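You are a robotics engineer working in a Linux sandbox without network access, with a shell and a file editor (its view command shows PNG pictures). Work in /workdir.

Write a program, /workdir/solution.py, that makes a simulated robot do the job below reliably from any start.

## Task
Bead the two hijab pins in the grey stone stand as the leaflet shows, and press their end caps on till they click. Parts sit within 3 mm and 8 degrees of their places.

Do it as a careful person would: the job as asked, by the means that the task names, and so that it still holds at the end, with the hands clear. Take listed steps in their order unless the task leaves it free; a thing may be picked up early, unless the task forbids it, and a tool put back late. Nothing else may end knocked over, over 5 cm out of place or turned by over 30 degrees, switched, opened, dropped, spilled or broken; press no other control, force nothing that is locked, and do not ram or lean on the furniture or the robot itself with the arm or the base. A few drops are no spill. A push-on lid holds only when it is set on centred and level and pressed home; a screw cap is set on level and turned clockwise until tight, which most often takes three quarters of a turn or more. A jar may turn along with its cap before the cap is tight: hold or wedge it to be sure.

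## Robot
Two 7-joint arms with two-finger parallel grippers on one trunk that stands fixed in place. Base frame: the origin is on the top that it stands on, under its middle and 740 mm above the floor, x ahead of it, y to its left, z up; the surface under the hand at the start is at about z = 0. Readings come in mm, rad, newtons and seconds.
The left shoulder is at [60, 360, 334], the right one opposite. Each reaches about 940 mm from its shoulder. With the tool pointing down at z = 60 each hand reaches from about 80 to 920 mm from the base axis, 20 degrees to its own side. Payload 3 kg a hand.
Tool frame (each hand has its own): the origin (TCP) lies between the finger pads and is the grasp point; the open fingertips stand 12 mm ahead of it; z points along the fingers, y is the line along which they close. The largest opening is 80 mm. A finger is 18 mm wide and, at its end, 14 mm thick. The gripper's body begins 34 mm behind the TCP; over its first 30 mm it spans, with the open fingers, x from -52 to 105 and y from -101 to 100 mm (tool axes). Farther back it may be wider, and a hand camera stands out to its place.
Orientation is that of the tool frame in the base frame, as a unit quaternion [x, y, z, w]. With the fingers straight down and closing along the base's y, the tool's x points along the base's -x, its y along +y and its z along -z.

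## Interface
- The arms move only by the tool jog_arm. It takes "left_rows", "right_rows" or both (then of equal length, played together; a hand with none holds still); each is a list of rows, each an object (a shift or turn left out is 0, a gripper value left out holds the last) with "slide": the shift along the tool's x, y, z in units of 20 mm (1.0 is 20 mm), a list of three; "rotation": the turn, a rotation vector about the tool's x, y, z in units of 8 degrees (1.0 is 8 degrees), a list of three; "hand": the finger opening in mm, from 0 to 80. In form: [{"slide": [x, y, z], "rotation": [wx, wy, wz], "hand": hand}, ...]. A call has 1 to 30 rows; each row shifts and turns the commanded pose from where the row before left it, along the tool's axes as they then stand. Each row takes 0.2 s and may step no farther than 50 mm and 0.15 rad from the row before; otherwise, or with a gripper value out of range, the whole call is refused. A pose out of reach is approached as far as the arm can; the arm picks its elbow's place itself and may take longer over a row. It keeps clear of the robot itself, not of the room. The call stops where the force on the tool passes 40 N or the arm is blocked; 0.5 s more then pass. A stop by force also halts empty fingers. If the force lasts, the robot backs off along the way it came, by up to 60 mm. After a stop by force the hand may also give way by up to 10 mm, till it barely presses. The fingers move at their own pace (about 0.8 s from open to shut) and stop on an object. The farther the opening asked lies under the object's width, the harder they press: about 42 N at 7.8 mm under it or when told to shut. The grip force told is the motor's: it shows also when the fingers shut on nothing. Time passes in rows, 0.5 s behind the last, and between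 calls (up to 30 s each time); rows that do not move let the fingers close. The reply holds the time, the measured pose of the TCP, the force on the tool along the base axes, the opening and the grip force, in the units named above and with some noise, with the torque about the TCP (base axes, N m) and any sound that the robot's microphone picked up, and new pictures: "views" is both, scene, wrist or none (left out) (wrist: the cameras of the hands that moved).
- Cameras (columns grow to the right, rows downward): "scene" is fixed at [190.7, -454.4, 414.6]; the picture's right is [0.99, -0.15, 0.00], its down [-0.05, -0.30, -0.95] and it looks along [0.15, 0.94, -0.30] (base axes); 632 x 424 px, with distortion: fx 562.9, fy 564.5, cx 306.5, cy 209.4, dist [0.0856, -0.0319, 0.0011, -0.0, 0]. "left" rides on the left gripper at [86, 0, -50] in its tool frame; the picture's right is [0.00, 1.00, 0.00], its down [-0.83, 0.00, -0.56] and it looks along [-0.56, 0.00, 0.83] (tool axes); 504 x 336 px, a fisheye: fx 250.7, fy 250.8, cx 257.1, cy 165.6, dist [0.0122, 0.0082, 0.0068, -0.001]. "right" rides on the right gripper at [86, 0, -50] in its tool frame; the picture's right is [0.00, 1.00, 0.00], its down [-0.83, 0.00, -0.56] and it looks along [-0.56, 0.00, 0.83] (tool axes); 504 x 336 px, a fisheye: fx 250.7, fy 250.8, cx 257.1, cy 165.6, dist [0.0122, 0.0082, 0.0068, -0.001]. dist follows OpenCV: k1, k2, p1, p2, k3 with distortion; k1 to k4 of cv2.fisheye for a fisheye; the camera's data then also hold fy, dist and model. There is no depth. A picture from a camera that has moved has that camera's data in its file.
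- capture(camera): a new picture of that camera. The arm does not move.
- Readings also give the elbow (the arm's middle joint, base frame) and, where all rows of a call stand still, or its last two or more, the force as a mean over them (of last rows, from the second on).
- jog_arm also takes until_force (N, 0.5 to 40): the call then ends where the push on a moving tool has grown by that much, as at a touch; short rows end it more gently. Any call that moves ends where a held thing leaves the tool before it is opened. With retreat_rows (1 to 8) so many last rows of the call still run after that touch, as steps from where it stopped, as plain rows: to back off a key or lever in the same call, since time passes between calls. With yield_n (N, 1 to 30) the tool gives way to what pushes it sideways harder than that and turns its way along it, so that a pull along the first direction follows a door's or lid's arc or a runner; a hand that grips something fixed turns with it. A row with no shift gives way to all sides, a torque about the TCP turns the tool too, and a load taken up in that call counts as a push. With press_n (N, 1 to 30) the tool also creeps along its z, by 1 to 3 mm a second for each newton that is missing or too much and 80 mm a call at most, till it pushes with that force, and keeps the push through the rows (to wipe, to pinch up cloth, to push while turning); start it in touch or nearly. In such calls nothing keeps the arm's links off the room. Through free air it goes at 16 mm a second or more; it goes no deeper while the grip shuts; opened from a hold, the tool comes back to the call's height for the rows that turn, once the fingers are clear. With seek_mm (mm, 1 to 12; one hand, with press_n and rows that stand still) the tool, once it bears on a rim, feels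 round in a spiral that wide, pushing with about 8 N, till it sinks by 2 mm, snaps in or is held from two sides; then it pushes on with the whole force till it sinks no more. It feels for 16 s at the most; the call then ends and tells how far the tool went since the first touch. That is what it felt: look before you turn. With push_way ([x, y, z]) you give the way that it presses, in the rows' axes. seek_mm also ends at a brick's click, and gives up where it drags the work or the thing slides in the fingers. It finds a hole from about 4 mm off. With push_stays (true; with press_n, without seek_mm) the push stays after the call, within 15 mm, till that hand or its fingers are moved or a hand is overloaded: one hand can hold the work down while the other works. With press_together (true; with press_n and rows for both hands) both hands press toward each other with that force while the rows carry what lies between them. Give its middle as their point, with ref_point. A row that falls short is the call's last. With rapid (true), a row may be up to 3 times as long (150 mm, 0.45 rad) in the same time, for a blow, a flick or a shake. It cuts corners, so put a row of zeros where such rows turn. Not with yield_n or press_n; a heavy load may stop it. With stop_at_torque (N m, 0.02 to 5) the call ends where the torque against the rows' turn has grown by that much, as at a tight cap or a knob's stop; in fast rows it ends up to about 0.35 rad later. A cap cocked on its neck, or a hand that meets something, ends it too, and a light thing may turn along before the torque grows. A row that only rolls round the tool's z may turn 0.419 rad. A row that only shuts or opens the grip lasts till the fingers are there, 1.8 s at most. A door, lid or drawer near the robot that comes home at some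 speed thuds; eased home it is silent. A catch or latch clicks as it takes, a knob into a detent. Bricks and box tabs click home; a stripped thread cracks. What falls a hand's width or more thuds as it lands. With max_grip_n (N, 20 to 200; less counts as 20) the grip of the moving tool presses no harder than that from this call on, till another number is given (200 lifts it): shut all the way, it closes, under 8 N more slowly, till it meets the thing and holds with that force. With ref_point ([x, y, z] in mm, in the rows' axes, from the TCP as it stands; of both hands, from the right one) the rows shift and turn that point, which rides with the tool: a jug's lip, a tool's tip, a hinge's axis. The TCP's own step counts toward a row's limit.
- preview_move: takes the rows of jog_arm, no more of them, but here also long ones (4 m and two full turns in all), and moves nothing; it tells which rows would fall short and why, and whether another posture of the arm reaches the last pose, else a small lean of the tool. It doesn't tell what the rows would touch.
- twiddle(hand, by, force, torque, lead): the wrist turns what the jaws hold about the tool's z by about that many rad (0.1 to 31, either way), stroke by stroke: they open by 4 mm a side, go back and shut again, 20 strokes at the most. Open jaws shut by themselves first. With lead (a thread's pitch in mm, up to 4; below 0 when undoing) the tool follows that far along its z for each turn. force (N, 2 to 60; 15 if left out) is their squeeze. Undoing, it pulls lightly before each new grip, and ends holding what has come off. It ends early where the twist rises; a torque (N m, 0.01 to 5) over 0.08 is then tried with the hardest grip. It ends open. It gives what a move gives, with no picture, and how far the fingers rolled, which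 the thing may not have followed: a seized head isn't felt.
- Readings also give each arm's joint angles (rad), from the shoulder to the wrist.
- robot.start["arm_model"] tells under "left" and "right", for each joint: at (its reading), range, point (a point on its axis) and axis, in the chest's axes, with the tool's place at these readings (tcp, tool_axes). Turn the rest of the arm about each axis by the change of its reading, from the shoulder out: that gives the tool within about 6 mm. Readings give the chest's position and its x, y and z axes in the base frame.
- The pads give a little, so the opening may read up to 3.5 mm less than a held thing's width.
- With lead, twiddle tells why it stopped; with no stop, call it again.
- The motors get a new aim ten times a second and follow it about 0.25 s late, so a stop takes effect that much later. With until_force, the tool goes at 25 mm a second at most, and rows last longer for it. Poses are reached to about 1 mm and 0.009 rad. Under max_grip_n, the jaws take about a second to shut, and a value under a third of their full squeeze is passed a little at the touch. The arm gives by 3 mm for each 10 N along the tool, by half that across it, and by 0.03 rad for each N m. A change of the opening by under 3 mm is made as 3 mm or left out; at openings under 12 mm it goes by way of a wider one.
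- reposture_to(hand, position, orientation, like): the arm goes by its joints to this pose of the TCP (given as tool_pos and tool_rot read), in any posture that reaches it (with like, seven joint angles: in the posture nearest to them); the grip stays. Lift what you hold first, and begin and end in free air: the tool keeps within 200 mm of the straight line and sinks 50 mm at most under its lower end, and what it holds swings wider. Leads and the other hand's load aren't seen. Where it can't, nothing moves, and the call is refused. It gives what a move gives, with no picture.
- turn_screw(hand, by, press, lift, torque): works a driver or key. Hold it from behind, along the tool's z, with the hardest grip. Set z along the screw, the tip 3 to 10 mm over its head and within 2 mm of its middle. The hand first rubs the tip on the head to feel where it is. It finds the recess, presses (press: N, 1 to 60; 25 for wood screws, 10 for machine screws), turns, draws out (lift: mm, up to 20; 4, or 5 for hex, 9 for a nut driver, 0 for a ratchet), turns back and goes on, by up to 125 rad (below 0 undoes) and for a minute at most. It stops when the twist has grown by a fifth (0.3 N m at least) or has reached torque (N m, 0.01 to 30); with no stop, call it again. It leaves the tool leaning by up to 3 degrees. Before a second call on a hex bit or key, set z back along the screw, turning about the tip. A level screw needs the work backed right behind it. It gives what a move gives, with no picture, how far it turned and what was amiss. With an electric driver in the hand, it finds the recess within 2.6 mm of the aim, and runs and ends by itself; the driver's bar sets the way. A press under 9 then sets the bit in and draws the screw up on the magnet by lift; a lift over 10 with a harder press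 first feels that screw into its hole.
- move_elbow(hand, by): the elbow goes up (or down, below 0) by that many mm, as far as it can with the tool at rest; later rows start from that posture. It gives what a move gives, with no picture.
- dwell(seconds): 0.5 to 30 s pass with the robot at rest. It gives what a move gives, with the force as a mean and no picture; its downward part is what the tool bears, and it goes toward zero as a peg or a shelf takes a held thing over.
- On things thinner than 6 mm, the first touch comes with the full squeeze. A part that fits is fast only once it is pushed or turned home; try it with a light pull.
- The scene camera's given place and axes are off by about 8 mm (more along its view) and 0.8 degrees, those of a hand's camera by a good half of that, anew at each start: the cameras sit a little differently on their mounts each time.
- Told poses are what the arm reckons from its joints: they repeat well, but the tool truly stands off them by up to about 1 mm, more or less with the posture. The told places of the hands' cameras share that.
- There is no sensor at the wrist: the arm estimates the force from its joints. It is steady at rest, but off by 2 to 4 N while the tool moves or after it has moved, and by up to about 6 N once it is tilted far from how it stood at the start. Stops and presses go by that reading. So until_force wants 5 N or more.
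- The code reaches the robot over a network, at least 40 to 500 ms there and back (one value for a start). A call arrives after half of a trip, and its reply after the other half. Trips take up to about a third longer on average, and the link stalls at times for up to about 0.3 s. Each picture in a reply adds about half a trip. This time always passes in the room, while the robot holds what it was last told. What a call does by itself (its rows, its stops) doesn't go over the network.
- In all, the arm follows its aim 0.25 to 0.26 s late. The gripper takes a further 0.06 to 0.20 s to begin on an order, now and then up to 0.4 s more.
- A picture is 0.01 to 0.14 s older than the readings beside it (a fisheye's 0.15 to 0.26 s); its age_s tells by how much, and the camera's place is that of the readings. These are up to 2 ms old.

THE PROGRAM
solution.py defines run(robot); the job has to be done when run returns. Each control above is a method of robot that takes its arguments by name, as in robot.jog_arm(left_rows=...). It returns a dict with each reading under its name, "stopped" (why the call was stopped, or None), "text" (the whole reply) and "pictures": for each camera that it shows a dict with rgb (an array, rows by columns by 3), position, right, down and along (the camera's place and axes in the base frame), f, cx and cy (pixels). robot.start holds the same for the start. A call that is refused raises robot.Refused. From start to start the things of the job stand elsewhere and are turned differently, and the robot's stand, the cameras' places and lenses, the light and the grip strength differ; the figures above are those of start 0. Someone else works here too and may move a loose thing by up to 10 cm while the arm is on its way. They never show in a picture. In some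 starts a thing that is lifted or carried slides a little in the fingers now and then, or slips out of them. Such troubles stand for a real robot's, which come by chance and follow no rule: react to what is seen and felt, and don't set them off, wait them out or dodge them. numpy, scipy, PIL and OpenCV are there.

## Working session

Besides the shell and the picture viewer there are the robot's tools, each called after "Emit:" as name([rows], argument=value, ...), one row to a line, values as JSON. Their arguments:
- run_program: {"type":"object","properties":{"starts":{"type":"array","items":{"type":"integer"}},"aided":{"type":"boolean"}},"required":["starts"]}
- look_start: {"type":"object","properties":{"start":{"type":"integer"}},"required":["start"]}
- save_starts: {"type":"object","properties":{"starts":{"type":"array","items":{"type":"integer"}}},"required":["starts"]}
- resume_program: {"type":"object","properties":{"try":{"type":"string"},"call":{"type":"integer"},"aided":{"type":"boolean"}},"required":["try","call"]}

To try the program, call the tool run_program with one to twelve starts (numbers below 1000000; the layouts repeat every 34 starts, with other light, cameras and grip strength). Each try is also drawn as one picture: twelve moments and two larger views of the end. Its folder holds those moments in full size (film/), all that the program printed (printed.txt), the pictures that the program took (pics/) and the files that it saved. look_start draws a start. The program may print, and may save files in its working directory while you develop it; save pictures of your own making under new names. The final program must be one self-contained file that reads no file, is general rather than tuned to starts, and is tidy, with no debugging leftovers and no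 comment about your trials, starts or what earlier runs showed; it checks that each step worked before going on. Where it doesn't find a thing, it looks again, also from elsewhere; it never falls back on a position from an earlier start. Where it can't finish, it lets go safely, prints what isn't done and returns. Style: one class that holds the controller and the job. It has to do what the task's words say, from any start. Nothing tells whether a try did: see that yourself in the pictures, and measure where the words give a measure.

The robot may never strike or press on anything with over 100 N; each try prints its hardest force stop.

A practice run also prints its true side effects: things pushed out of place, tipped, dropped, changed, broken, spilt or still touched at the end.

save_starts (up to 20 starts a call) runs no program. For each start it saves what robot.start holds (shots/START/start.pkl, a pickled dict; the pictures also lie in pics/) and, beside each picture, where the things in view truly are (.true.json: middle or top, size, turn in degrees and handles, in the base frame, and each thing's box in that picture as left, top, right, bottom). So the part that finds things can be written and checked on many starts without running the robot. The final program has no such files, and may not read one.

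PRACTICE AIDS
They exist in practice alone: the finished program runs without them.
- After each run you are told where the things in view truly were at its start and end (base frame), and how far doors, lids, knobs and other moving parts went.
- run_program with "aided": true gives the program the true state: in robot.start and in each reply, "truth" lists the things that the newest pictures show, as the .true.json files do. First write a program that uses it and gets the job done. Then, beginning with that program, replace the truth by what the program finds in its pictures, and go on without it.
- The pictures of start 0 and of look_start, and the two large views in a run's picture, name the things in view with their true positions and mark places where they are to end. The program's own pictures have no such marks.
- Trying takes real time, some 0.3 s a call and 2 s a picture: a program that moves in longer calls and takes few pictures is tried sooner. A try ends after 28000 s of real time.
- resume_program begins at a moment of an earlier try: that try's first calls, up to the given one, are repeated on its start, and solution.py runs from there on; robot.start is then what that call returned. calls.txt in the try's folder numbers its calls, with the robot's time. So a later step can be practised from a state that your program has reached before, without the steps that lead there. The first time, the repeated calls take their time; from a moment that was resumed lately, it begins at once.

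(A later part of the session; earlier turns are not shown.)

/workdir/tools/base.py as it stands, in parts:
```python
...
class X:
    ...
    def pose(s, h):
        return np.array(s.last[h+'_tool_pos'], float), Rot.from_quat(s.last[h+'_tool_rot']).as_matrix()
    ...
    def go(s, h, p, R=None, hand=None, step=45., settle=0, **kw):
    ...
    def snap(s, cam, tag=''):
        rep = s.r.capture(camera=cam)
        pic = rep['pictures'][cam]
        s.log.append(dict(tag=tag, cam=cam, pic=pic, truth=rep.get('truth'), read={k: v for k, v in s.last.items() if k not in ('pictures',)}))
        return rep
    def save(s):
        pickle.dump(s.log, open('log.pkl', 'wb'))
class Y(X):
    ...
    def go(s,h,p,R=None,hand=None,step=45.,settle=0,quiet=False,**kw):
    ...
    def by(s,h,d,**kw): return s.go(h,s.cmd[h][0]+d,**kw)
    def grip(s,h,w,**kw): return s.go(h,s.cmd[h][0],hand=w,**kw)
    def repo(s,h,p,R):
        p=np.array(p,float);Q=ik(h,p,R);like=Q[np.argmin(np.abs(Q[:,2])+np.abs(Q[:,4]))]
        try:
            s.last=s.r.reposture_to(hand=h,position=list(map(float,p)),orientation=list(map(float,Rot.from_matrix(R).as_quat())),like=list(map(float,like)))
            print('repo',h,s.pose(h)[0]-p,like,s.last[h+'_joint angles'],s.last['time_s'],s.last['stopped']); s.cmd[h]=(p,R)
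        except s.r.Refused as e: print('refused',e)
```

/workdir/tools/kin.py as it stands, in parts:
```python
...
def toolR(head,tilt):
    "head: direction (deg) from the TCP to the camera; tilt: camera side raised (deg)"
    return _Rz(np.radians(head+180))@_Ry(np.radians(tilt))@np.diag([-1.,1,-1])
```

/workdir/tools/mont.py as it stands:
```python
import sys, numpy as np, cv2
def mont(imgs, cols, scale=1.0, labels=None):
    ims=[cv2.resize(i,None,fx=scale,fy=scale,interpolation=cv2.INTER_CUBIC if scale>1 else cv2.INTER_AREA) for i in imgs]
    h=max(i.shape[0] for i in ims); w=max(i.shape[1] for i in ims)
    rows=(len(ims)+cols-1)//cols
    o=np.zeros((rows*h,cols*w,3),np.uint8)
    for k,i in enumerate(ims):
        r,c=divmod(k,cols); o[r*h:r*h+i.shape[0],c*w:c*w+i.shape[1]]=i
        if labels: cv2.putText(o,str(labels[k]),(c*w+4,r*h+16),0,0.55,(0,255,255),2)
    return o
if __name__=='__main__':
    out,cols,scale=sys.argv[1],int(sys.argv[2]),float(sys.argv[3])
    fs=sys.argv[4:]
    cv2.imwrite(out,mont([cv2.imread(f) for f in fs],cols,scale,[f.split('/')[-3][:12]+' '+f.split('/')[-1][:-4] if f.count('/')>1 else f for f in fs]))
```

View /workdir/out/m.png

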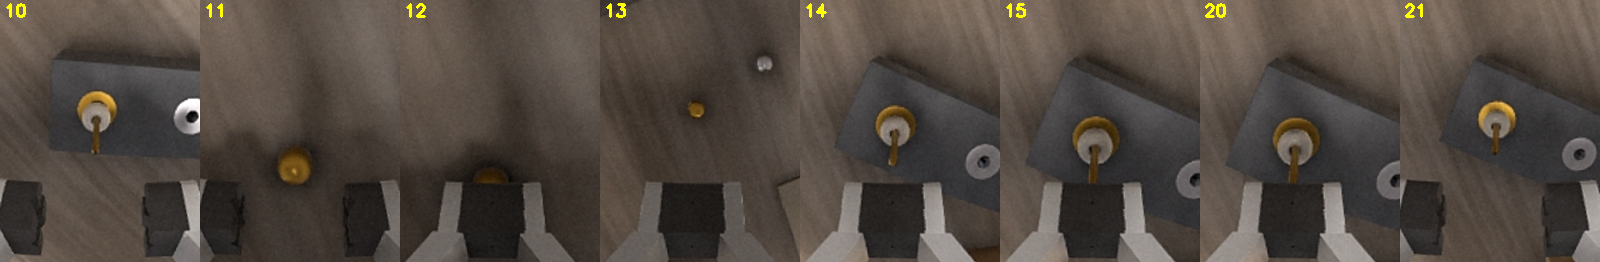

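```bash
cd /workdir; cat > tools/e7.py <<'E'
def tr(x,name,h='left'):
    t=x.snap(h)['truth']
    print('   ',[(a['name'],a['centre'],a['tilt']) for a in t if a['name'] in name and np.hypot(a['centre'][0]-260,a['centre'][1]-255)<50])
def run(robot):
    x = Y(robot); h='left'
    x.by('right',[0,0,80],quiet=True)
    x.repo('right',[330,-170,360],toolR(215,25))
    R=toolR(190,30); o=-R[:,2]*8*[1,1,0]
    x.repo(h,[341,436,150]+o,R); x.go(h,[341,436,40]+o,hand=30); x.snap(h)
    x.go(h,[341,436,10]+o,until_force=5,step=3)
    x.by(h,[0,0,1]); x.grip(h,0); x.snap(h)
    dz=x.pose(h)[0][2]
    x.by(h,[0,0,130]); x.snap(h)
    R=toolR(155,30); o=-R[:,2]*8*[1,1,0]
    P=np.array([249,265.6,0])+o
    x.go(h,P+[0,0,125+dz],R); tr(x,('end cap','hijab pin'))
    for d in ([3,0],[0,-2.2],[0,2.2],[-1.5,0],[0,0]):
        d=np.array(d+[0.])
        x.go(h,P+d+[0,0,114+dz],quiet=True)
        print('offset',d)
        x.go(h,P+d+[0,0,90+dz],until_force=5,step=3)
        tr(x,('end cap','hijab pin'))
        if d.any(): x.go(h,x.cmd[h][0]*[1,1,0]+[0,0,114+dz],quiet=True)
    for f in (8,8,8,8):
        x.go(h,P+[0,0,85+dz],until_force=f,step=1)
        print(x.last['text'][-400:])
        tr(x,('end cap','hijab pin'))
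        if 'click' in x.last['text']: break
    x.by(h,[0,0,8],until_force=5,step=2);tr(x,('end cap','hijab pin'))
    x.grip(h,30); x.by(h,[0,0,40]); tr(x,('end cap','hijab pin','pin stand'))
    x.save()
E
cat tools/base.py tools/kin.py tools/e7.py > solution.py; sed -n 68,73p runs/007_start1/calls.txt; sed -i "s/extra=\[l for l in s.last\['text'\].split('\\\\n') if/extra=[l[:70] for l in s.last['text'].split('\\\\n') if 'so far' not in l and/" tools/base.py; grep -n extra= tools/base.py; cat tools/base.py tools/kin.py tools/e7.py > solution.py
```

```text
68 77.9 s jog_arm
69 79.0 s jog_arm
70 79.2 s capture
71 81.1 s jog_arm
72 82.4 s jog_arm
73 82.6 s capture
56:        extra=[l[:70] for l in s.last['text'].split('\n') if 'so far' not in l and not l.startswith(('left_','right_','chest','time_s')) and 'allow a turn' not in l]
```

Emit:
resume_program(try="007_start1", call=70, aided=true)

```text
start 1: the program ran to its end; ended at 129 s after 45 calls; force stops 1, the hardest at 40 N; side effects: none; picture: runs/013_start1/film.png
truly, at the start (base frame, mm): pin stand middle [269.0, 246.0, 26.0], turned -44.0 degrees; hijab pin middle [260.0, 94.0, 55.0], turned -106.0 degrees; bead middle [476.0, 132.0, 10.0], turned 148.0 degrees; bead middle [410.0, 35.0, 5.0], turned -61.0 degrees; bead middle [517.0, 171.0, 5.0], turned -91.0 degrees; bead middle [351.0, 354.0, 5.0], turned -161.0 degrees; hijab pin middle [307.0, 81.0, 50.0], turned -106.0 degrees; bead middle [387.0, 206.0, 10.0], turned 41.0 degrees; bead middle [475.0, 386.0, 5.0], turned -154.0 degrees; bead middle [467.0, 30.0, 5.0], turned -5.0 degrees; end cap middle [341.0, 436.0, 7.0], turned -93.0 degrees; end cap middle [400.0, 451.0, 7.0], turned 136.0 degrees; leaflet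 middle [639.0, 299.0, 133.0], turned -90.0 degrees; long divider middle [494.0, -195.0, 35.0], turned -90.0 degrees; rolled hijab middle [387.0, -50.0, 46.0], turned -115.0 degrees; long divider middle [459.0, -195.0, 35.0], turned -90.0 degrees
truly, at the end (base frame, mm): pin stand middle [269.0, 246.0, 26.0], turned -44.0 degrees; hijab pin middle [249.0, 265.0, 57.0], turned -103.0 degrees; bead middle [476.0, 132.0, 10.0], turned 148.0 degrees; bead middle [410.0, 35.0, 5.0], turned -61.0 degrees; bead middle [517.0, 171.0, 5.0], turned -91.0 degrees; bead middle [249.0, 266.0, 66.0], turned -153.0 degrees; hijab pin middle [306.0, 81.0, 50.0], turned -106.0 degrees; bead middle [387.0, 206.0, 10.0], turned 41.0 degrees; bead middle [475.0, 386.0, 5.0], turned -154.0 degrees; bead middle [467.0, 30.0, 5.0], turned -5.0 degrees; end cap middle [254.0, 481.0, 7.0], turned -80.0 degrees; end cap middle [400.0, 451.0, 7.0], turned 136.0 degrees; wooden block middle [283.0, 88.0, 25.0], turned -16.0 degrees; bead board middle [437.0, 240.0, 3.0], turned -90.0 degrees; rolled hijab middle [307.0, -130.0, 46.0], turned -23.0 degrees; rolled hijab middle [387.0, -130.0, 46.0], turned 44.0 degrees
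the tool changed by as much as was asked; the commanded pose now lies on the row's line, as far along as the tool got
    [('hijab pin', [248.0, 266.0, 57.0], 2)]
go l [252.63 263.91 101.2 ] err [ 0.87 -0.01 18.  ] rot [0.02 0.11 0.01] F [1.5, -0.5, 2.7] gap 0.0 23.4 t 119.9 stopped in row 4 (left hand): the force on the tool changed by as much
07]
right_elbow: [19.8, -388.0, 656.9]
left joints allow a turn about the tool's z of: [3.665, -2.793]
chest position: [-0.1, -0.2, 334.0]
chest axes: [[1.0, 0.0, 0.0], [0.0, 1.0, 0.0], [0.0, 0.0, 1.0]]
stops so far: 1, the hardest at 40 N
stopped in row 4 (left hand): the force on the tool changed by as much as was asked; the commanded pose now lies on the row's line, as far along as the tool got
    [('hijab pin', [248.0, 266.0, 57.0], 2)]
go l [252.63 263.91 101.2 ] err [ 0.87 -0.21 17.9 ] rot [0. 0. 0.] F [1.3, -0.4, 2.5] gap 0.0 22.4 t 121.8 stopped in row 4 (left hand): the force on the tool changed by as much
07]
right_elbow: [19.8, -388.0, 656.9]
left joints allow a turn about the tool's z of: [3.665, -2.793]
chest position: [-0.1, -0.2, 334.0]
chest axes: [[1.0, 0.0, 0.0], [0.0, 1.0, 0.0], [0.0, 0.0, 1.0]]
stops so far: 1, the hardest at 40 N
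stopped in row 4 (left hand): the force on the tool changed by as much as was asked; the commanded pose now lies on the row's line, as far along as the tool got
    [('hijab pin', [248.0, 266.0, 57.0], 2)]
go l [252.63 263.91 101.2 ] err [ 0.97 -0.31 17.9 ] rot [0. 0. 0.] F [0.8, -0.5, 2.2] gap 0.0 21.8 t 123.8 stopped in row 4 (left hand): the force on the tool changed by as much
07]
right_elbow: [19.8, -388.0, 656.9]
left joints allow a turn about the tool's z of: [3.665, -2.793]
chest position: [-0.1, -0.2, 334.0]
chest axes: [[1.0, 0.0, 0.0], [0.0, 1.0, 0.0], [0.0, 0.0, 1.0]]
stops so far: 1, the hardest at 40 N
stopped in row 4 (left hand): the force on the tool changed by as much as was asked; the commanded pose now lies on the row's line, as far along as the tool got
    [('hijab pin', [248.0, 266.0, 57.0], 2)]
go l [253.6 263.6 127.1] err [-1.4 -0.1 -0.5] rot [-0.02 -0.11 -0.01] F [0.5, -0.3, 1.6] gap 0.0 22.1 t 125.6
    [('hijab pin', [249.0, 265.0, 57.0], 0)]
go l [253.6 263.6 127.1] err [-1.4 -0.1 -0.6] rot [-0.    0.03 -0.49] F [1.0, -0.2, 1.9] gap 30.1 0.0 t 127.3
go l [253.6 263.6 167.1] err [-1.7 -0.2 -0.1] rot [-0.08 -0.21 -0.58] F [0.7, 0.3, 0.4] gap 30.1 0.0 t 128.2
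    [('pin stand', [269.0, 246.0, 26.0], 0), ('hijab pin', [249.0, 265.0, 57.0], 0)]
```

```bash
cd /workdir; cut -c1-200 runs/013_start1/printed.txt | head -14; cat > /tmp/a.py <<'E'
import sys; sys.path.insert(0,'tools')
import pickle,cv2,numpy as np
from mont import mont
ims=[];lab=[]
L=pickle.load(open(f'runs/013_start1/log.pkl','rb'))
for i in (0,1,2):
    l=L[i];ims.append(l['pic']['rgb'][...,::-1]);lab.append(f'{i}');print([t['centre'] for t in l['truth'] if t['name']=='end cap'])
cv2.imwrite('out/m.png',mont(ims[:24],3,.8,lab))
E
python3 /tmp/a.py
```

```text
repo right [-0.1  0.  -0.3] [ 0.63 -0.4  -0.02  2.37 -0.    1.61  0.01] [0.613, -0.405, 0.0, 2.374, 0.0, 1.607, 0.009] 84.2 None
repo left [-0.24  0.01 -0.3 ] [-0.23 -0.1  -0.02  2.69 -0.04  1.08 -0.04] [-0.232, -0.101, -0.01, 2.691, -0.044, 1.075, -0.037] 86.0 None
go l [344.94 436.69  40.  ] err [-0.34 -0.39 -0.1 ] rot [-0.14  0.01  0.13] F [-0.3, -0.1, 2.5] gap 30.4 0.0 t 87.8
go l [344.94 436.69  10.  ] err [0.36 0.21 5.2 ] rot [-0.14  0.01  0.13] F [1.8, -0.5, 2.3] gap 30.4 0.0 t 90.8 stopped in row 10 (left hand): the force on the tool passed its limit 
go l [345.3 436.9  16.2] err [0.2 0.  0.1] rot [0. 0. 0.] F [1.1, 0.1, 2.5] gap 30.4 0.0 t 91.8
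go l [345.3 436.9  16.2] err [0.1 0.  0. ] rot [0. 0. 0.] F [1.1, 0.2, 2.5] gap 0.0 22.2 t 92.9
go l [345.3 436.9 146.2] err [-0.4 -0.1 -0.4] rot [ 0.24 -0.23 -0.06] F [1.3, -0.7, 0.0] gap 0.0 22.7 t 94.5
go l [252.63 263.91 141.2 ] err [-0.13 -0.21 -0.7 ] rot [ 0.28 -0.03  0.17] F [0.1, 0.9, 2.1] gap 0.0 22.8 t 96.8
    [('hijab pin', [249.0, 265.0, 57.0], 0)]
offset [3. 0. 0.]
go l [255.63 263.91 106.2 ] err [ 0.27 -0.11 11.8 ] rot [0.23 0.1  0.31] F [-0.2, -0.5, 1.6] gap 0.0 22.3 t 100.0 stopped in row 6 (left hand): the force on the tool changed by as much
    [('hijab pin', [249.0, 266.0, 57.0], 2)]
offset [ 0.  -2.2  0. ]
go l [252.63 261.71 106.2 ] err [ 1.37 -0.11 12.  ] rot [-0.02 -0.11 -0.01] F [1.7, -0.4, 3.0] gap 0.0 22.5 t 104.1 stopped in row 6 (left hand): the force on the tool changed by as much
[[254.0, 481.0, 7.0], [400.0, 451.0, 7.0]]
[[254.0, 481.0, 7.0], [400.0, 451.0, 7.0]]
[[254.0, 481.0, 7.0], [400.0, 451.0, 7.0]]
```

View /workdir/out/m.png

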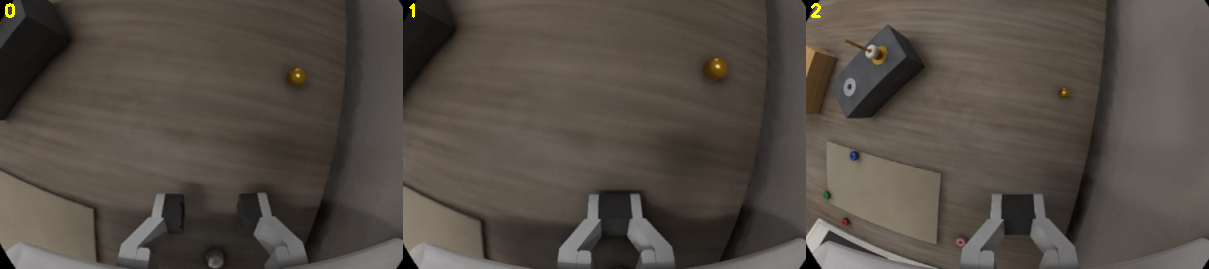

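```bash
cd /workdir; python3 - <<'E'
s=open('tools/e7.py').read()
s=s.replace("""    x.repo(h,[341,436,150]+o,R); x.go(h,[341,436,40]+o,hand=30); x.snap(h)
    x.go(h,[341,436,10]+o,until_force=5,step=3)
    x.by(h,[0,0,1]); x.grip(h,0); x.snap(h)
""","""    x.repo(h,[341,436,150]+o,R); c=np.array([341,436,0.])
    for k in range(2):
        t=x.snap(h)['truth']; c=min([np.array(a['centre']) for a in t if a['name']=='end cap' and a['centre'][0]<390],key=lambda a:np.linalg.norm(a-c))*[1,1,0]; print(c)
        x.go(h,c+[0,0,40]+o,hand=30)
    x.snap(h)
    x.go(h,c+[0,0,16.5]+o,until_force=5,step=3)
    x.grip(h,0); x.snap(h)
""").replace("print(x.last['text'][-400:])","print([l for l in x.last['text'].split('\\n') if 'click' in l or 'sound' in l])")
open('tools/e7.py','w').write(s)
E
cat tools/base.py tools/kin.py tools/e7.py > solution.py
```

```text
(no output)
```

Emit:
resume_program(try="007_start1", call=70, aided=true)

```text
start 1: the program ran to its end; ended at 129 s after 47 calls; force stops 2, the hardest at 40 N; side effects: none; picture: runs/014_start1/film.png
truly, at the start (base frame, mm): pin stand middle [269.0, 246.0, 26.0], turned -44.0 degrees; hijab pin middle [260.0, 94.0, 55.0], turned -106.0 degrees; bead middle [476.0, 132.0, 10.0], turned 148.0 degrees; bead middle [410.0, 35.0, 5.0], turned -61.0 degrees; bead middle [517.0, 171.0, 5.0], turned -91.0 degrees; bead middle [351.0, 354.0, 5.0], turned -161.0 degrees; hijab pin middle [307.0, 81.0, 50.0], turned -106.0 degrees; bead middle [387.0, 206.0, 10.0], turned 41.0 degrees; bead middle [475.0, 386.0, 5.0], turned -154.0 degrees; bead middle [467.0, 30.0, 5.0], turned -5.0 degrees; end cap middle [341.0, 436.0, 7.0], turned -93.0 degrees; end cap middle [400.0, 451.0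, 7.0], turned 136.0 degrees; leaflet middle [639.0, 299.0, 133.0], turned -90.0 degrees; long divider middle [494.0, -195.0, 35.0], turned -90.0 degrees; rolled hijab middle [387.0, -50.0, 46.0], turned -115.0 degrees; long divider middle [459.0, -195.0, 35.0], turned -90.0 degrees
truly, at the end (base frame, mm): pin stand middle [269.0, 246.0, 26.0], turned -44.0 degrees; hijab pin middle [249.0, 265.0, 57.0], turned -107.0 degrees; bead middle [476.0, 132.0, 10.0], turned 148.0 degrees; bead middle [410.0, 35.0, 5.0], turned -61.0 degrees; bead middle [517.0, 171.0, 5.0], turned -91.0 degrees; bead middle [249.0, 266.0, 66.0], turned -157.0 degrees; hijab pin middle [306.0, 81.0, 50.0], turned -106.0 degrees; bead middle [387.0, 206.0, 10.0], turned 41.0 degrees; bead middle [475.0, 386.0, 5.0], turned -154.0 degrees; bead middle [467.0, 30.0, 5.0], turned -5.0 degrees; end cap middle [254.0, 482.0, 7.0], turned -75.0 degrees; end cap middle [400.0, 451.0, 7.0], turned 136.0 degrees; wooden block middle [283.0, 88.0, 25.0], turned -16.0 degrees; bead board middle [437.0, 240.0, 3.0], turned -90.0 degrees; rolled hijab middle [307.0, -130.0, 46.0], turned -23.0 degrees; rolled hijab middle [387.0, -130.0, 46.0], turned 44.0 degrees
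ged by as much
go l [325.2 444.6  39.6] err [ 0.5  0.1 -0.2] rot [ 0.15 -0.1   0.08] F [0.0, -2.6, 1.2] gap 0.0 22.6 t 92.5
go l [325.2 444.6 169.6] err [ -0.5   0.5 -35.9] rot [ 0.24 -0.57 -0.17] F [1.5, -0.6, 1.5] gap 0.0 0.1 t 94.3 stopped in row 3 (left hand): the force on the tool passed its limit a
go l [252.63 263.91 164.4 ] err [ 0.57 -0.01 -0.5 ] rot [ 0.23 -0.27  0.18] F [1.5, 0.3, 1.8] gap 0.0 0.0 t 96.4
    [('hijab pin', [249.0, 265.0, 57.0], 0)]
offset [3. 0. 0.]
go l [255.63 263.91 129.4 ] err [ 1.17 -0.61 -0.2 ] rot [-0.13  0.03  0.41] F [-0.1, 0.5, 2.6] gap 0.0 0.0 t 100.0
    [('hijab pin', [249.0, 265.0, 57.0], 0)]
offset [ 0.  -2.2  0. ]
go l [252.63 261.71 129.4 ] err [ 0.77 -0.61  0.  ] rot [-0.13  0.03  0.41] F [1.0, 0.4, 1.5] gap 0.0 0.1 t 104.5
    [('hijab pin', [249.0, 265.0, 57.0], 0)]
offset [0.  2.2 0. ]
go l [252.63 266.11 129.4 ] err [ 0.67 -0.51 -0.2 ] rot [-0.13  0.03  0.41] F [0.4, -0.8, 2.9] gap 0.0 0.0 t 109.1
    [('hijab pin', [249.0, 265.0, 57.0], 0)]
offset [-1.5  0.   0. ]
go l [251.13 263.91 129.4 ] err [ 1.07 -0.71 -0.2 ] rot [-0.05  0.02  0.28] F [1.1, -0.5, 2.6] gap 0.0 0.1 t 113.7
    [('hijab pin', [249.0, 265.0, 57.0], 0)]
offset [0. 0. 0.]
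go l [252.63 263.91 129.4 ] err [ 1.27 -1.01  0.2 ] rot [-0.05  0.02  0.28] F [0.5, 0.6, 2.0] gap 0.0 0.1 t 118.2
    [('hijab pin', [249.0, 265.0, 57.0], 0)]
go l [252.63 263.91 124.4 ] err [ 0.97 -0.81 -0.2 ] rot [-0.02  0.01  0.39] F [-0.1, -0.3, 2.6] gap 0.0 0.0 t 120.2
[]
    [('hijab pin', [249.0, 265.0, 57.0], 0)]
go l [252.63 263.91 124.4 ] err [ 0.97 -0.81 -0.2 ] rot [-0.18 -0.07  0.3 ] F [-0.1, -0.4, 2.4] gap 0.0 0.0 t 121.5
[]
    [('hijab pin', [249.0, 265.0, 57.0], 0)]
go l [252.63 263.91 124.4 ] err [ 0.97 -0.81 -0.2 ] rot [-0.02  0.01  0.39] F [-0.3, -0.2, 2.4] gap 0.0 0.0 t 122.8
[]
    [('hijab pin', [249.0, 265.0, 57.0], 0)]
go l [252.63 263.91 124.4 ] err [ 0.97 -0.81 -0.2 ] rot [-0.02  0.01  0.39] F [-0.1, -0.1, 2.4] gap 0.0 0.1 t 124.0
[]
    [('hijab pin', [249.0, 265.0, 57.0], 0)]
go l [252.63 263.91 132.4 ] err [ 0.87 -0.91 -0.4 ] rot [-0.15 -0.07  0.41] F [0.8, -0.2, 1.0] gap 0.0 0.2 t 125.9
    [('hijab pin', [249.0, 265.0, 57.0], 0)]
go l [252.63 263.91 132.4 ] err [ 0.87 -0.91 -0.5 ] rot [-0.13  0.03  0.41] F [0.9, -0.2, 0.9] gap 30.1 0.0 t 127.6
go l [252.63 263.91 172.4 ] err [ 1.07 -0.61 -0.4 ] rot [-0.2  -0.17  0.29] F [1.2, -0.9, 0.6] gap 30.1 0.1 t 128.5
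    [('pin stand', [269.0, 246.0, 26.0], 0), ('hijab pin', [249.0, 265.0, 57.0], 0)]
```

```bash
cd /workdir; cut -c1-180 runs/014_start1/printed.txt | head -24
```

```text
repo right [-0.1  0.2 -0.3] [ 0.63 -0.4  -0.02  2.37 -0.    1.61  0.01] [0.613, -0.405, 0.0, 2.374, 0.0, 1.607, 0.009] 84.2 None
repo left [-0.24 -0.09 -0.2 ] [-0.23 -0.1  -0.02  2.69 -0.04  1.08 -0.04] [-0.232, -0.101, -0.01, 2.691, -0.044, 1.075, -0.037] 86.0 None
[341. 436.   0.]
go l [344.94 436.69  40.  ] err [-0.14 -0.19 -0.3 ] rot [-0.04  0.13  0.1 ] F [0.8, -2.0, 1.9] gap 30.4 0.0 t 88.1
[254. 482.   0.]
go l [257.94 482.69  40.  ] err [ 69.96 -37.99   0.4 ] rot [ 0.17  0.12 -0.91] F [2.3, -1.2, 0.4] gap 30.4 0.0 t 89.6 stopped in row 3 (left hand): the force on the tool passed its
go l [257.94 482.69  16.5 ] err [ 67.26 -38.09  23.1 ] rot [ 0.05  0.   -0.25] F [1.0, -0.1, 1.7] gap 30.4 0.0 t 91.2 stopped in row 3 (left hand): the force on the tool changed by
go l [325.2 444.6  39.6] err [ 0.5  0.1 -0.2] rot [ 0.15 -0.1   0.08] F [0.0, -2.6, 1.2] gap 0.0 22.6 t 92.5
go l [325.2 444.6 169.6] err [ -0.5   0.5 -35.9] rot [ 0.24 -0.57 -0.17] F [1.5, -0.6, 1.5] gap 0.0 0.1 t 94.3 stopped in row 3 (left hand): the force on the tool passed its limit 
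go l [252.63 263.91 164.4 ] err [ 0.57 -0.01 -0.5 ] rot [ 0.23 -0.27  0.18] F [1.5, 0.3, 1.8] gap 0.0 0.0 t 96.4
    [('hijab pin', [249.0, 265.0, 57.0], 0)]
offset [3. 0. 0.]
go l [255.63 263.91 129.4 ] err [ 1.17 -0.61 -0.2 ] rot [-0.13  0.03  0.41] F [-0.1, 0.5, 2.6] gap 0.0 0.0 t 100.0
    [('hijab pin', [249.0, 265.0, 57.0], 0)]
offset [ 0.  -2.2  0. ]
go l [252.63 261.71 129.4 ] err [ 0.77 -0.61  0.  ] rot [-0.13  0.03  0.41] F [1.0, 0.4, 1.5] gap 0.0 0.1 t 104.5
    [('hijab pin', [249.0, 265.0, 57.0], 0)]
offset [0.  2.2 0. ]
go l [252.63 266.11 129.4 ] err [ 0.67 -0.51 -0.2 ] rot [-0.13  0.03  0.41] F [0.4, -0.8, 2.9] gap 0.0 0.0 t 109.1
    [('hijab pin', [249.0, 265.0, 57.0], 0)]
offset [-1.5  0.   0. ]
go l [251.13 263.91 129.4 ] err [ 1.07 -0.71 -0.2 ] rot [-0.05  0.02  0.28] F [1.1, -0.5, 2.6] gap 0.0 0.1 t 113.7
    [('hijab pin', [249.0, 265.0, 57.0], 0)]
offset [0. 0. 0.]
```

```bash
cd /workdir; python3 - <<'E'
s=open('tools/e7.py').read()
s=s.replace("R=toolR(190,30)","R=toolR(135,30)").replace("341,436","400,451").replace("a['centre'][0]<390","a['centre'][0]>350")
s=s.replace("print('   ',","print('   T',")
open('tools/e7.py','w').write(s)
E
cat tools/base.py tools/kin.py tools/e7.py > solution.py
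```

```text
(no output)
```

Emit:
resume_program(try="007_start1", call=70, aided=true)

```text
start 1: the program ran to its end; ended at 130 s after 47 calls; force stops 0; side effects: none; picture: runs/015_start1/film.png
truly, at the start (base frame, mm): pin stand middle [269.0, 246.0, 26.0], turned -44.0 degrees; hijab pin middle [260.0, 94.0, 55.0], turned -106.0 degrees; bead middle [476.0, 132.0, 10.0], turned 148.0 degrees; bead middle [410.0, 35.0, 5.0], turned -61.0 degrees; bead middle [517.0, 171.0, 5.0], turned -91.0 degrees; bead middle [351.0, 354.0, 5.0], turned -161.0 degrees; hijab pin middle [307.0, 81.0, 50.0], turned -106.0 degrees; bead middle [387.0, 206.0, 10.0], turned 41.0 degrees; bead middle [475.0, 386.0, 5.0], turned -154.0 degrees; bead middle [467.0, 30.0, 5.0], turned -5.0 degrees; end cap middle [341.0, 436.0, 7.0], turned -93.0 degrees; end cap middle [400.0, 451.0, 7.0], turned 136.0 degrees; leaflet middle [639.0, 299.0, 133.0], turned -90.0 degrees; long divider middle [494.0, -195.0, 35.0], turned -90.0 degrees; rolled hijab middle [387.0, -50.0, 46.0], turned -115.0 degrees; long divider middle [459.0, -195.0, 35.0], turned -90.0 degrees
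truly, at the end (base frame, mm): pin stand middle [269.0, 246.0, 26.0], turned -44.0 degrees; hijab pin middle [249.0, 265.0, 57.0], turned -107.0 degrees; bead middle [476.0, 132.0, 10.0], turned 148.0 degrees; bead middle [410.0, 35.0, 5.0], turned -61.0 degrees; bead middle [517.0, 171.0, 5.0], turned -91.0 degrees; bead middle [249.0, 266.0, 66.0], turned -157.0 degrees; hijab pin middle [306.0, 81.0, 50.0], turned -106.0 degrees; bead middle [387.0, 206.0, 10.0], turned 41.0 degrees; bead middle [475.0, 386.0, 5.0], turned -154.0 degrees; bead middle [467.0, 30.0, 5.0], turned -5.0 degrees; end cap middle [341.0, 436.0, 7.0], turned -93.0 degrees; end cap middle [493.0, 481.0, 7.0], turned 133.0 degrees; wooden block middle [283.0, 88.0, 25.0], turned -16.0 degrees; bead board middle [437.0, 240.0, 3.0], turned -90.0 degrees; rolled hijab middle [307.0, -130.0, 46.0], turned -23.0 degrees; rolled hijab middle [387.0, -130.0, 46.0], turned 44.0 degrees
[-0.9 -0.2 -1. ] rot [ 0.09 -0.   -0.17] F [0.7, 0.7, 2.1] gap 0.0 22.7 t 92.9 the left forearm leant on something, up to 10 N
go l [492.2 476.9 169.9] err [-1.4  0.2 -0.4] rot [ 0.06 -0.14 -0.04] F [1.4, -0.1, -0.1] gap 0.0 22.3 t 94.5 the left forearm leant on something, up to 9 N
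go l [252.63 263.91 163.9 ] err [-0.83  0.39 -0.7 ] rot [ 0.12  0.01 -0.02] F [1.3, 0.6, 0.5] gap 0.0 22.4 t 97.4
   T [('hijab pin', [249.0, 265.0, 57.0], 0)]
offset [3. 0. 0.]
go l [255.63 263.91 128.9 ] err [-0.33 -0.51 -0.5 ] rot [-0.08  0.17  0.04] F [-0.4, -0.2, 2.2] gap 0.0 22.5 t 101.0
   T [('hijab pin', [249.0, 265.0, 57.0], 0)]
offset [ 0.  -2.2  0. ]
go l [252.63 261.71 128.9 ] err [-0.23 -0.01 -0.4 ] rot [-0.08  0.17  0.04] F [2.1, -1.3, 1.8] gap 0.0 22.4 t 105.5
   T [('hijab pin', [249.0, 265.0, 57.0], 0)]
offset [0.  2.2 0. ]
go l [252.63 266.11 128.9 ] err [-0.73  0.09 -0.3 ] rot [-0.08  0.17  0.04] F [0.6, -0.8, 2.2] gap 0.0 22.3 t 110.1
   T [('hijab pin', [249.0, 265.0, 57.0], 0)]
offset [-1.5  0.   0. ]
go l [251.13 263.91 128.9 ] err [-0.63  0.39 -0.3 ] rot [-0.08  0.17  0.04] F [-0.1, -0.7, 2.8] gap 0.0 22.0 t 114.6
   T [('hijab pin', [249.0, 265.0, 57.0], 0)]
offset [0. 0. 0.]
go l [252.63 263.91 128.9 ] err [-0.23 -0.41 -0.6 ] rot [-0.08  0.17  0.04] F [0.8, 0.5, 3.0] gap 0.0 22.7 t 119.2
   T [('hijab pin', [249.0, 265.0, 57.0], 0)]
go l [252.63 263.91 123.9 ] err [-0.93 -0.21 -0.4 ] rot [0.03 0.14 0.02] F [0.9, -0.5, 3.2] gap 0.0 21.9 t 121.2
[]
   T [('hijab pin', [249.0, 265.0, 57.0], 0)]
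go l [252.63 263.91 123.9 ] err [-0.93 -0.21 -0.3 ] rot [-0.08  0.17  0.04] F [0.8, -0.4, 3.2] gap 0.0 22.4 t 122.5
[]
   T [('hijab pin', [249.0, 265.0, 57.0], 0)]
go l [252.63 263.91 123.9 ] err [-0.93 -0.21 -0.3 ] rot [-0.08  0.17  0.04] F [0.9, -0.5, 3.2] gap 0.0 22.4 t 123.8
[]
   T [('hijab pin', [249.0, 265.0, 57.0], 0)]
go l [252.63 263.91 123.9 ] err [-0.93 -0.21 -0.3 ] rot [-0.08  0.17  0.04] F [0.8, -0.4, 3.2] gap 0.0 22.0 t 125.0
[]
   T [('hijab pin', [249.0, 265.0, 57.0], 0)]
go l [252.63 263.91 131.9 ] err [-0.53 -0.01 -0.6 ] rot [-0.08  0.17  0.04] F [1.0, -0.1, -0.1] gap 0.0 22.2 t 126.9
   T [('hijab pin', [249.0, 265.0, 57.0], 0)]
go l [252.63 263.91 131.9 ] err [-0.53  0.09 -0.7 ] rot [-0.08  0.17  0.04] F [1.2, -0.3, -0.3] gap 30.1 0.1 t 128.6
go l [252.63 263.91 171.9 ] err [-0.73  0.39 -0.6 ] rot [-0.15 -0.04 -0.08] F [1.3, -1.0, -1.0] gap 30.1 0.1 t 129.5
   T [('pin stand', [269.0, 246.0, 26.0], 0), ('hijab pin', [249.0, 265.0, 57.0], 0)]
```

```bash
cd /workdir; cat > tools/data.py <<'E'
import pickle,glob,numpy as np,sys
sys.path.insert(0,'/workdir/tools')
NAMES=['green','white','red','white','blue','pink','black','gold','silver']
def path(l):
    if l==1: return '/workdir/runs/009_start1'
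    if l==33: return '/workdir/runs/009_start33'
    return glob.glob(f'/workdir/runs/01[012]_start{102+l}')[0]
def load(l):
    L=[e for e in pickle.load(open(path(l)+'/log.pkl','rb')) if e['cam']!='scene']
    T={}
    for e in L:
        for t in e['truth'] or []:
            k=(t['name'],)+tuple(t['centre'][:2])
            if not any(q[0]==k[0] and abs(q[1]-k[1])+abs(q[2]-k[2])<5 for q in T): T[k]=t
    return L,list(T.values())
E
cat > /tmp/a.py <<'E'
import sys; sys.path.insert(0,'tools')
from data import *
from mont import mont
import cv2
ims=[]
for l in range(34):
    L,T=load(l); ims.append(L[3]['pic']['rgb'][:260,:,::-1])
cv2.imwrite('out/m.png',mont(ims,6,.5,list(range(34))))
E
python3 /tmp/a.py
```

```text
(no output)
```

View /workdir/out/m.png

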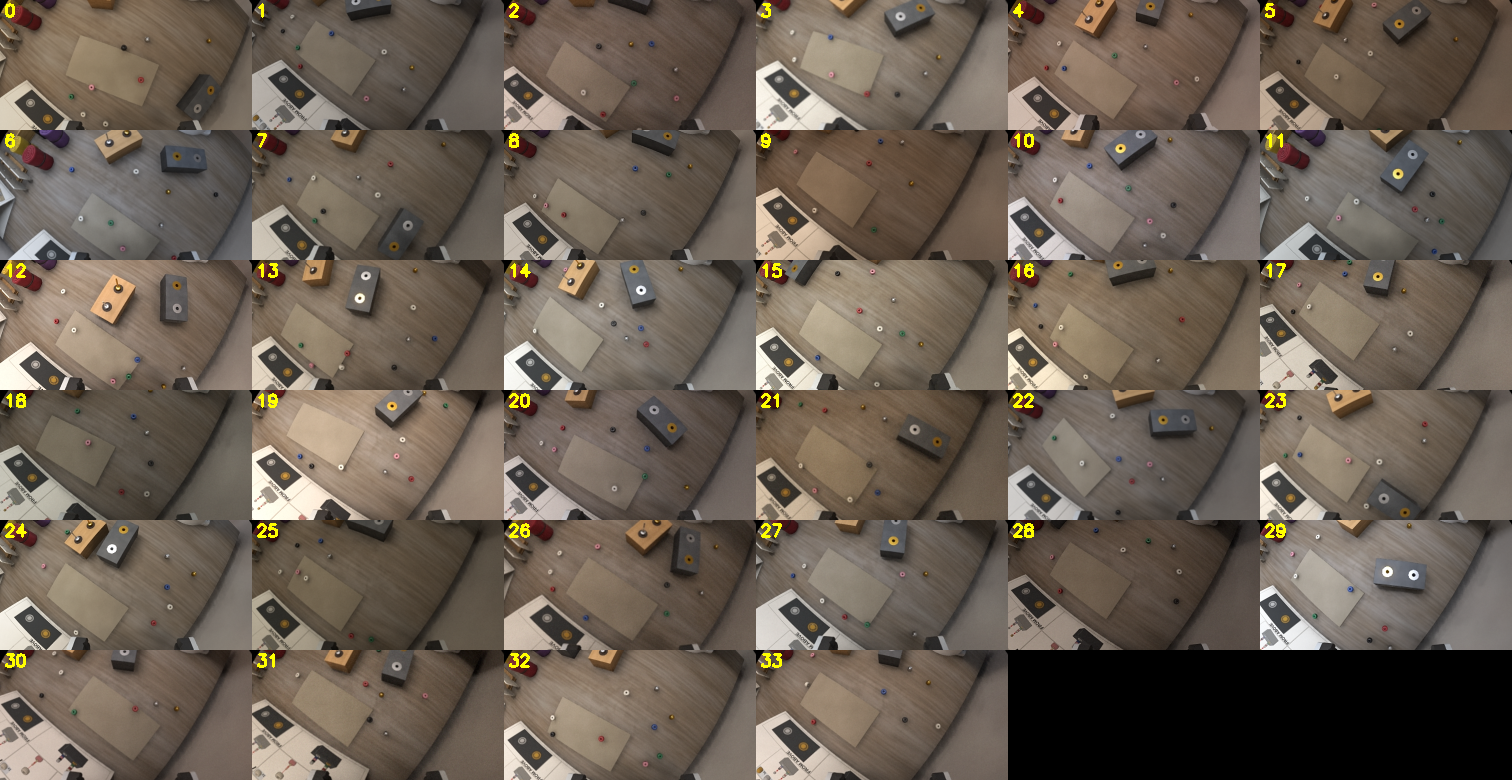

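```bash
mkdir -p /workdir/dev; cd /workdir; cat > dev/v0.py <<'E'
import numpy as np, cv2
from types import SimpleNamespace
from scipy.spatial.transform import Rotation
from scipy.optimize import least_squares
from scipy.ndimage import maximum_filter
OPP=np.array([[1/3,1/3,1/3],[1.2,-1.2,0],[.6,.6,-1.2]],np.float32)
def circle(n): a=np.arange(n)*2*np.pi/n; return np.stack([np.cos(a),np.sin(a)],-1)
class V:
    def __init__(s): s.mount={h:np.zeros(6) for h in('left','right')}
    def camera(s,v):
        m=s.mount[v.hand]
        return v.pos+m[:3]@v.axes, Rotation.from_rotvec(m[3:]).as_matrix()@v.axes
    def project(s,v,X):
        pos,ax=s.camera(v); c=(X-pos)@ax.T
        r=np.hypot(c[...,0],c[...,1])+1e-9;t=np.arctan2(r,c[...,2])
        return v.centre+v.focal*c[...,:2]*(t*np.polyval(v.lens,t*t)/r)[...,None]
    def ground(s,v,uv,z):
        pos,ax=s.camera(v); xy=(uv-v.centre)/v.focal; d=np.linalg.norm(xy,axis=-1,keepdims=True)+1e-9;t=d
        for _ in range(5): t=d/np.polyval(v.lens,t*t)
        ray=np.concatenate([xy/d*np.sin(t),np.cos(t)],-1)@ax
        return pos+ray*((z-pos[2])/np.minimum(ray[...,2],-1e-3))[...,None]
    def view(s,hand,p):
        v=SimpleNamespace(hand=hand,pos=np.array(p['position'],float),axes=np.array([p['right'],p['down'],p['along']],float),centre=np.array([p['cx'],p['cy']]),focal=np.array([p['f'],p['fy']]),lens=np.r_[p['dist'][::-1],1])
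        rgb=cv2.GaussianBlur(p['rgb'].astype(np.float32),(0,0),.6)
        uv=np.dstack(np.meshgrid(np.arange(rgb.shape[1]),np.arange(rgb.shape[0]))).astype(float)
        X=s.ground(v,uv,7.); v.range=np.linalg.norm(X-v.pos,axis=-1)
        v.free=((uv[...,1]<232)|((np.abs(uv[...,0]-257)<75)&(uv[...,1]<310)))&(np.linalg.norm(uv-v.centre,axis=-1)<270)
        v.table=v.free&(np.abs(X[...,0]-320)<180)&(np.abs(X[...,1]-300)<220)
        v.area=v.free&(np.abs(X[...,0]-310)<340)&(np.abs(X[...,1]-300)<420)&(v.range<520)
        v.rgb=rgb;v.uv=uv;v.raw=p['rgb']
        return v
    def balance(s,views):
        for h in('left','right'):
            vs=[v for v in views if v.hand==h]
            t=np.median(np.concatenate([v.rgb[v.table] for v in vs]),0)
            for v in vs: v.img=(v.rgb/t*[1.15,1,.87]).astype(np.float32)@OPP.T
    def sample(s,img,uv):
        m=np.asarray(uv,np.float32); sh=m.shape[:-1]; m=m.reshape(-1,sh[-1],2)
        return cv2.remap(img,m,None,cv2.INTER_LINEAR,borderMode=cv2.BORDER_REPLICATE).reshape(sh+img.shape[2:])
    def contrast(s,a,b): return np.linalg.norm(a-b,axis=-1)/(a[...,0]+b[...,0]+.3)
    def blobs(s,v):
        r=(v.focal[0]*7/v.range)[...,None]
        d=np.sort([s.contrast(s.sample(v.img,v.uv+n*r*.65),s.sample(v.img,v.uv+n*(r*1.2+1))) for n in circle(12)],0)
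        v.blob=cv2.GaussianBlur(np.sqrt(d[1:5]).mean(0),(0,0),.8)*v.area
        y,x=np.nonzero((v.blob==maximum_filter(v.blob,11))&(v.blob>.2))
        return np.c_[x,y].astype(float),v.blob[y,x]
E
cat > /tmp/a.py <<'E'
import sys,time; sys.path[:0]=['tools','dev']
from data import *; from v0 import *
from mont import mont
np.set_printoptions(precision=2,suppress=True,linewidth=170)
ims=[];tot=[];sc=[]
for l in range(0,34,3):
    L,T=load(l); s=V(); vs=[s.view(e['cam'],e['pic']) for e in L]; s.balance(vs)
    P=np.array([t['centre'] for t in T if t['name'] in('bead','end cap')])
    t0=time.time();row=[]
    for i,v in enumerate(vs):
        uv,b=s.blobs(v); G=s.ground(v,uv,7)
        u=s.project(v,P); vis=s.sample(cv2.erode(v.area.astype(np.float32),np.ones((13,13)),borderValue=0),u[None])[0]>.9
        d=np.linalg.norm(G[None,:,:2]-P[:,None,:2],axis=-1)
        hit=np.where(d<13,b,0).max(1); sc+=list(hit[vis]); row.append(len(uv))
        if l==6 and i in(2,3,6,9):
            im=v.raw[...,::-1].copy()
            for q,bb in zip(uv,b): cv2.circle(im,tuple(q.astype(int)),10,(0,255,0) if bb>.3 else (0,0,255),1)
            ims.append(im[:290])
    print(l,len(P),row,round(time.time()-t0,1))
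print(np.percentile(sc,[0,1,3,5,10,25,50,75]))
cv2.imwrite('out/m.png',mont(ims,2,1))
E
python3 /tmp/a.py
```

```text
0 9 [22, 51, 28, 39, 48, 89, 42, 36, 80, 116, 90, 64] 1.4
3 9 [31, 26, 37, 53, 41, 61, 39, 24, 60, 65, 63, 35] 1.4
6 9 [22, 52, 43, 51, 60, 90, 67, 58, 109, 136, 126, 102] 1.4
9 9 [39, 28, 39, 34, 33, 55, 48, 42, 78, 85, 85, 72] 1.4
12 9 [34, 43, 35, 49, 52, 99, 45, 44, 88, 123, 107, 87] 1.5
15 9 [25, 24, 31, 35, 35, 86, 48, 32, 75, 79, 70, 59] 1.5
18 9 [27, 35, 50, 49, 42, 56, 50, 42, 80, 61, 78, 56] 1.5
21 9 [42, 47, 43, 51, 35, 65, 37, 27, 57, 51, 60, 57] 1.6
24 9 [27, 40, 37, 50, 47, 83, 36, 40, 53, 94, 78, 60] 1.6
27 9 [35, 35, 36, 48, 54, 68, 47, 33, 68, 93, 75, 55] 1.4
30 9 [26, 36, 37, 48, 39, 68, 50, 36, 69, 72, 67, 59] 1.5
33 9 [25, 29, 45, 43, 41, 61, 44, 34, 74, 67, 78, 56] 1.4
[0.   0.   0.25 0.27 0.3  0.41 0.47 0.53]
```

View /workdir/out/m.png

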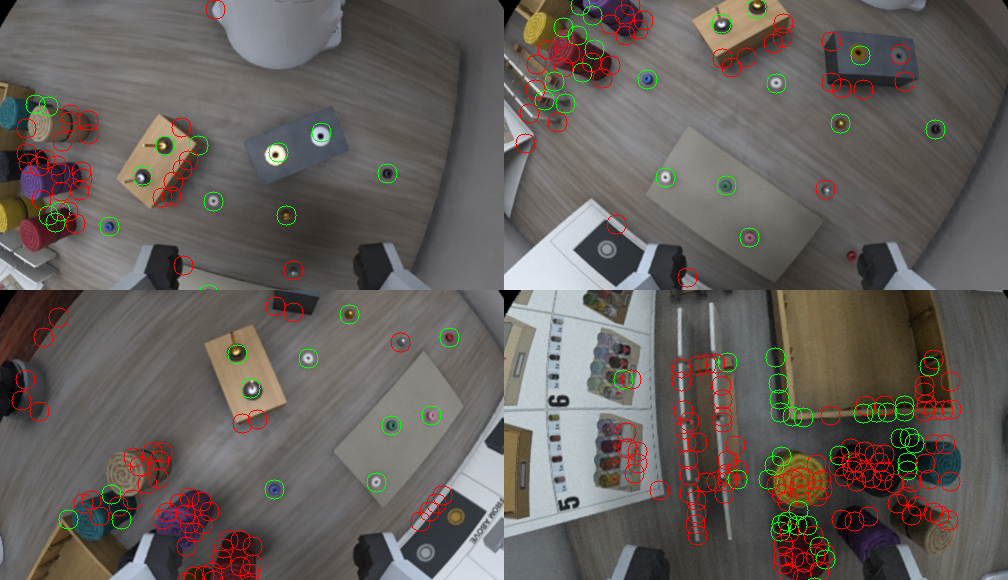

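```bash
cd /workdir; cat > /tmp/a.py <<'E'
import sys,time; sys.path[:0]=['tools','dev']
from data import *; from v0 import *
from collections import defaultdict
np.set_printoptions(precision=2,suppress=True,linewidth=170)
S=defaultdict(list);rng=np.random.default_rng(0)
for l in range(0,34):
    L,T=load(l); s=V(); vs=[s.view(e['cam'],e['pic']) for e in L]; s.balance(vs)
    def put(name,P):
        for v in vs:
            u=s.project(v,P); ok=s.sample(cv2.erode(v.area.astype(np.float32),np.ones((9,9)),borderValue=0),u[None])[0]>.9
            if ok.sum()>len(P)*.6:
                c=np.median(s.sample(v.img,u[None])[0][ok],0); S[name].append([c[0],c[1]/c[0],c[2]/c[0]])
    k=0
    for t in T:
        c=np.array(t['centre']);a=np.radians(t['yaw']);ex=np.array([np.cos(a),np.sin(a),0]);ey=np.array([-ex[1],ex[0],0])
        top=np.r_[c[:2],t['foot_top_z'][1]]
        if t['name'] in('pin stand','wooden block','bead board'):
            put(t['name'],top+rng.uniform(-.4,.4,(60,1))*t['size'][0]*ex+rng.uniform(-.4,.4,(60,1))*t['size'][1]*ey)
        if t['name']=='rolled hijab': put('roll%d_%d'%(round((c[0]-227)/80),0),top+np.c_[rng.uniform(-12,12,(60,2)),np.zeros(60)]) if False else None
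    for k in range(12):
        put('table',np.r_[rng.uniform(150,450),rng.uniform(130,500),0]+np.c_[rng.uniform(-6,6,(10,2)),np.zeros(10)])
for k,v in S.items(): print(k,len(v)); print(np.percentile(v,[1,10,50,90,99],0).T)
E
python3 /tmp/a.py
```

```text
pin stand 200
[[ 0.49  0.67  0.85  1.05  1.22]
 [ 0.01  0.02  0.04  0.05  0.08]
 [-0.04 -0.01  0.01  0.03  0.08]]
bead board 221
[[0.83 1.02 1.24 1.49 1.6 ]
 [0.12 0.13 0.15 0.16 0.17]
 [0.21 0.22 0.24 0.26 0.28]]
wooden block 230
[[0.79 1.03 1.42 1.65 1.85]
 [0.32 0.34 0.36 0.4  0.44]
 [0.49 0.52 0.56 0.59 0.63]]
table 3037
[[0.39 0.7  1.01 1.27 1.62]
 [0.03 0.14 0.18 0.24 0.5 ]
 [0.01 0.19 0.24 0.32 0.75]]
```

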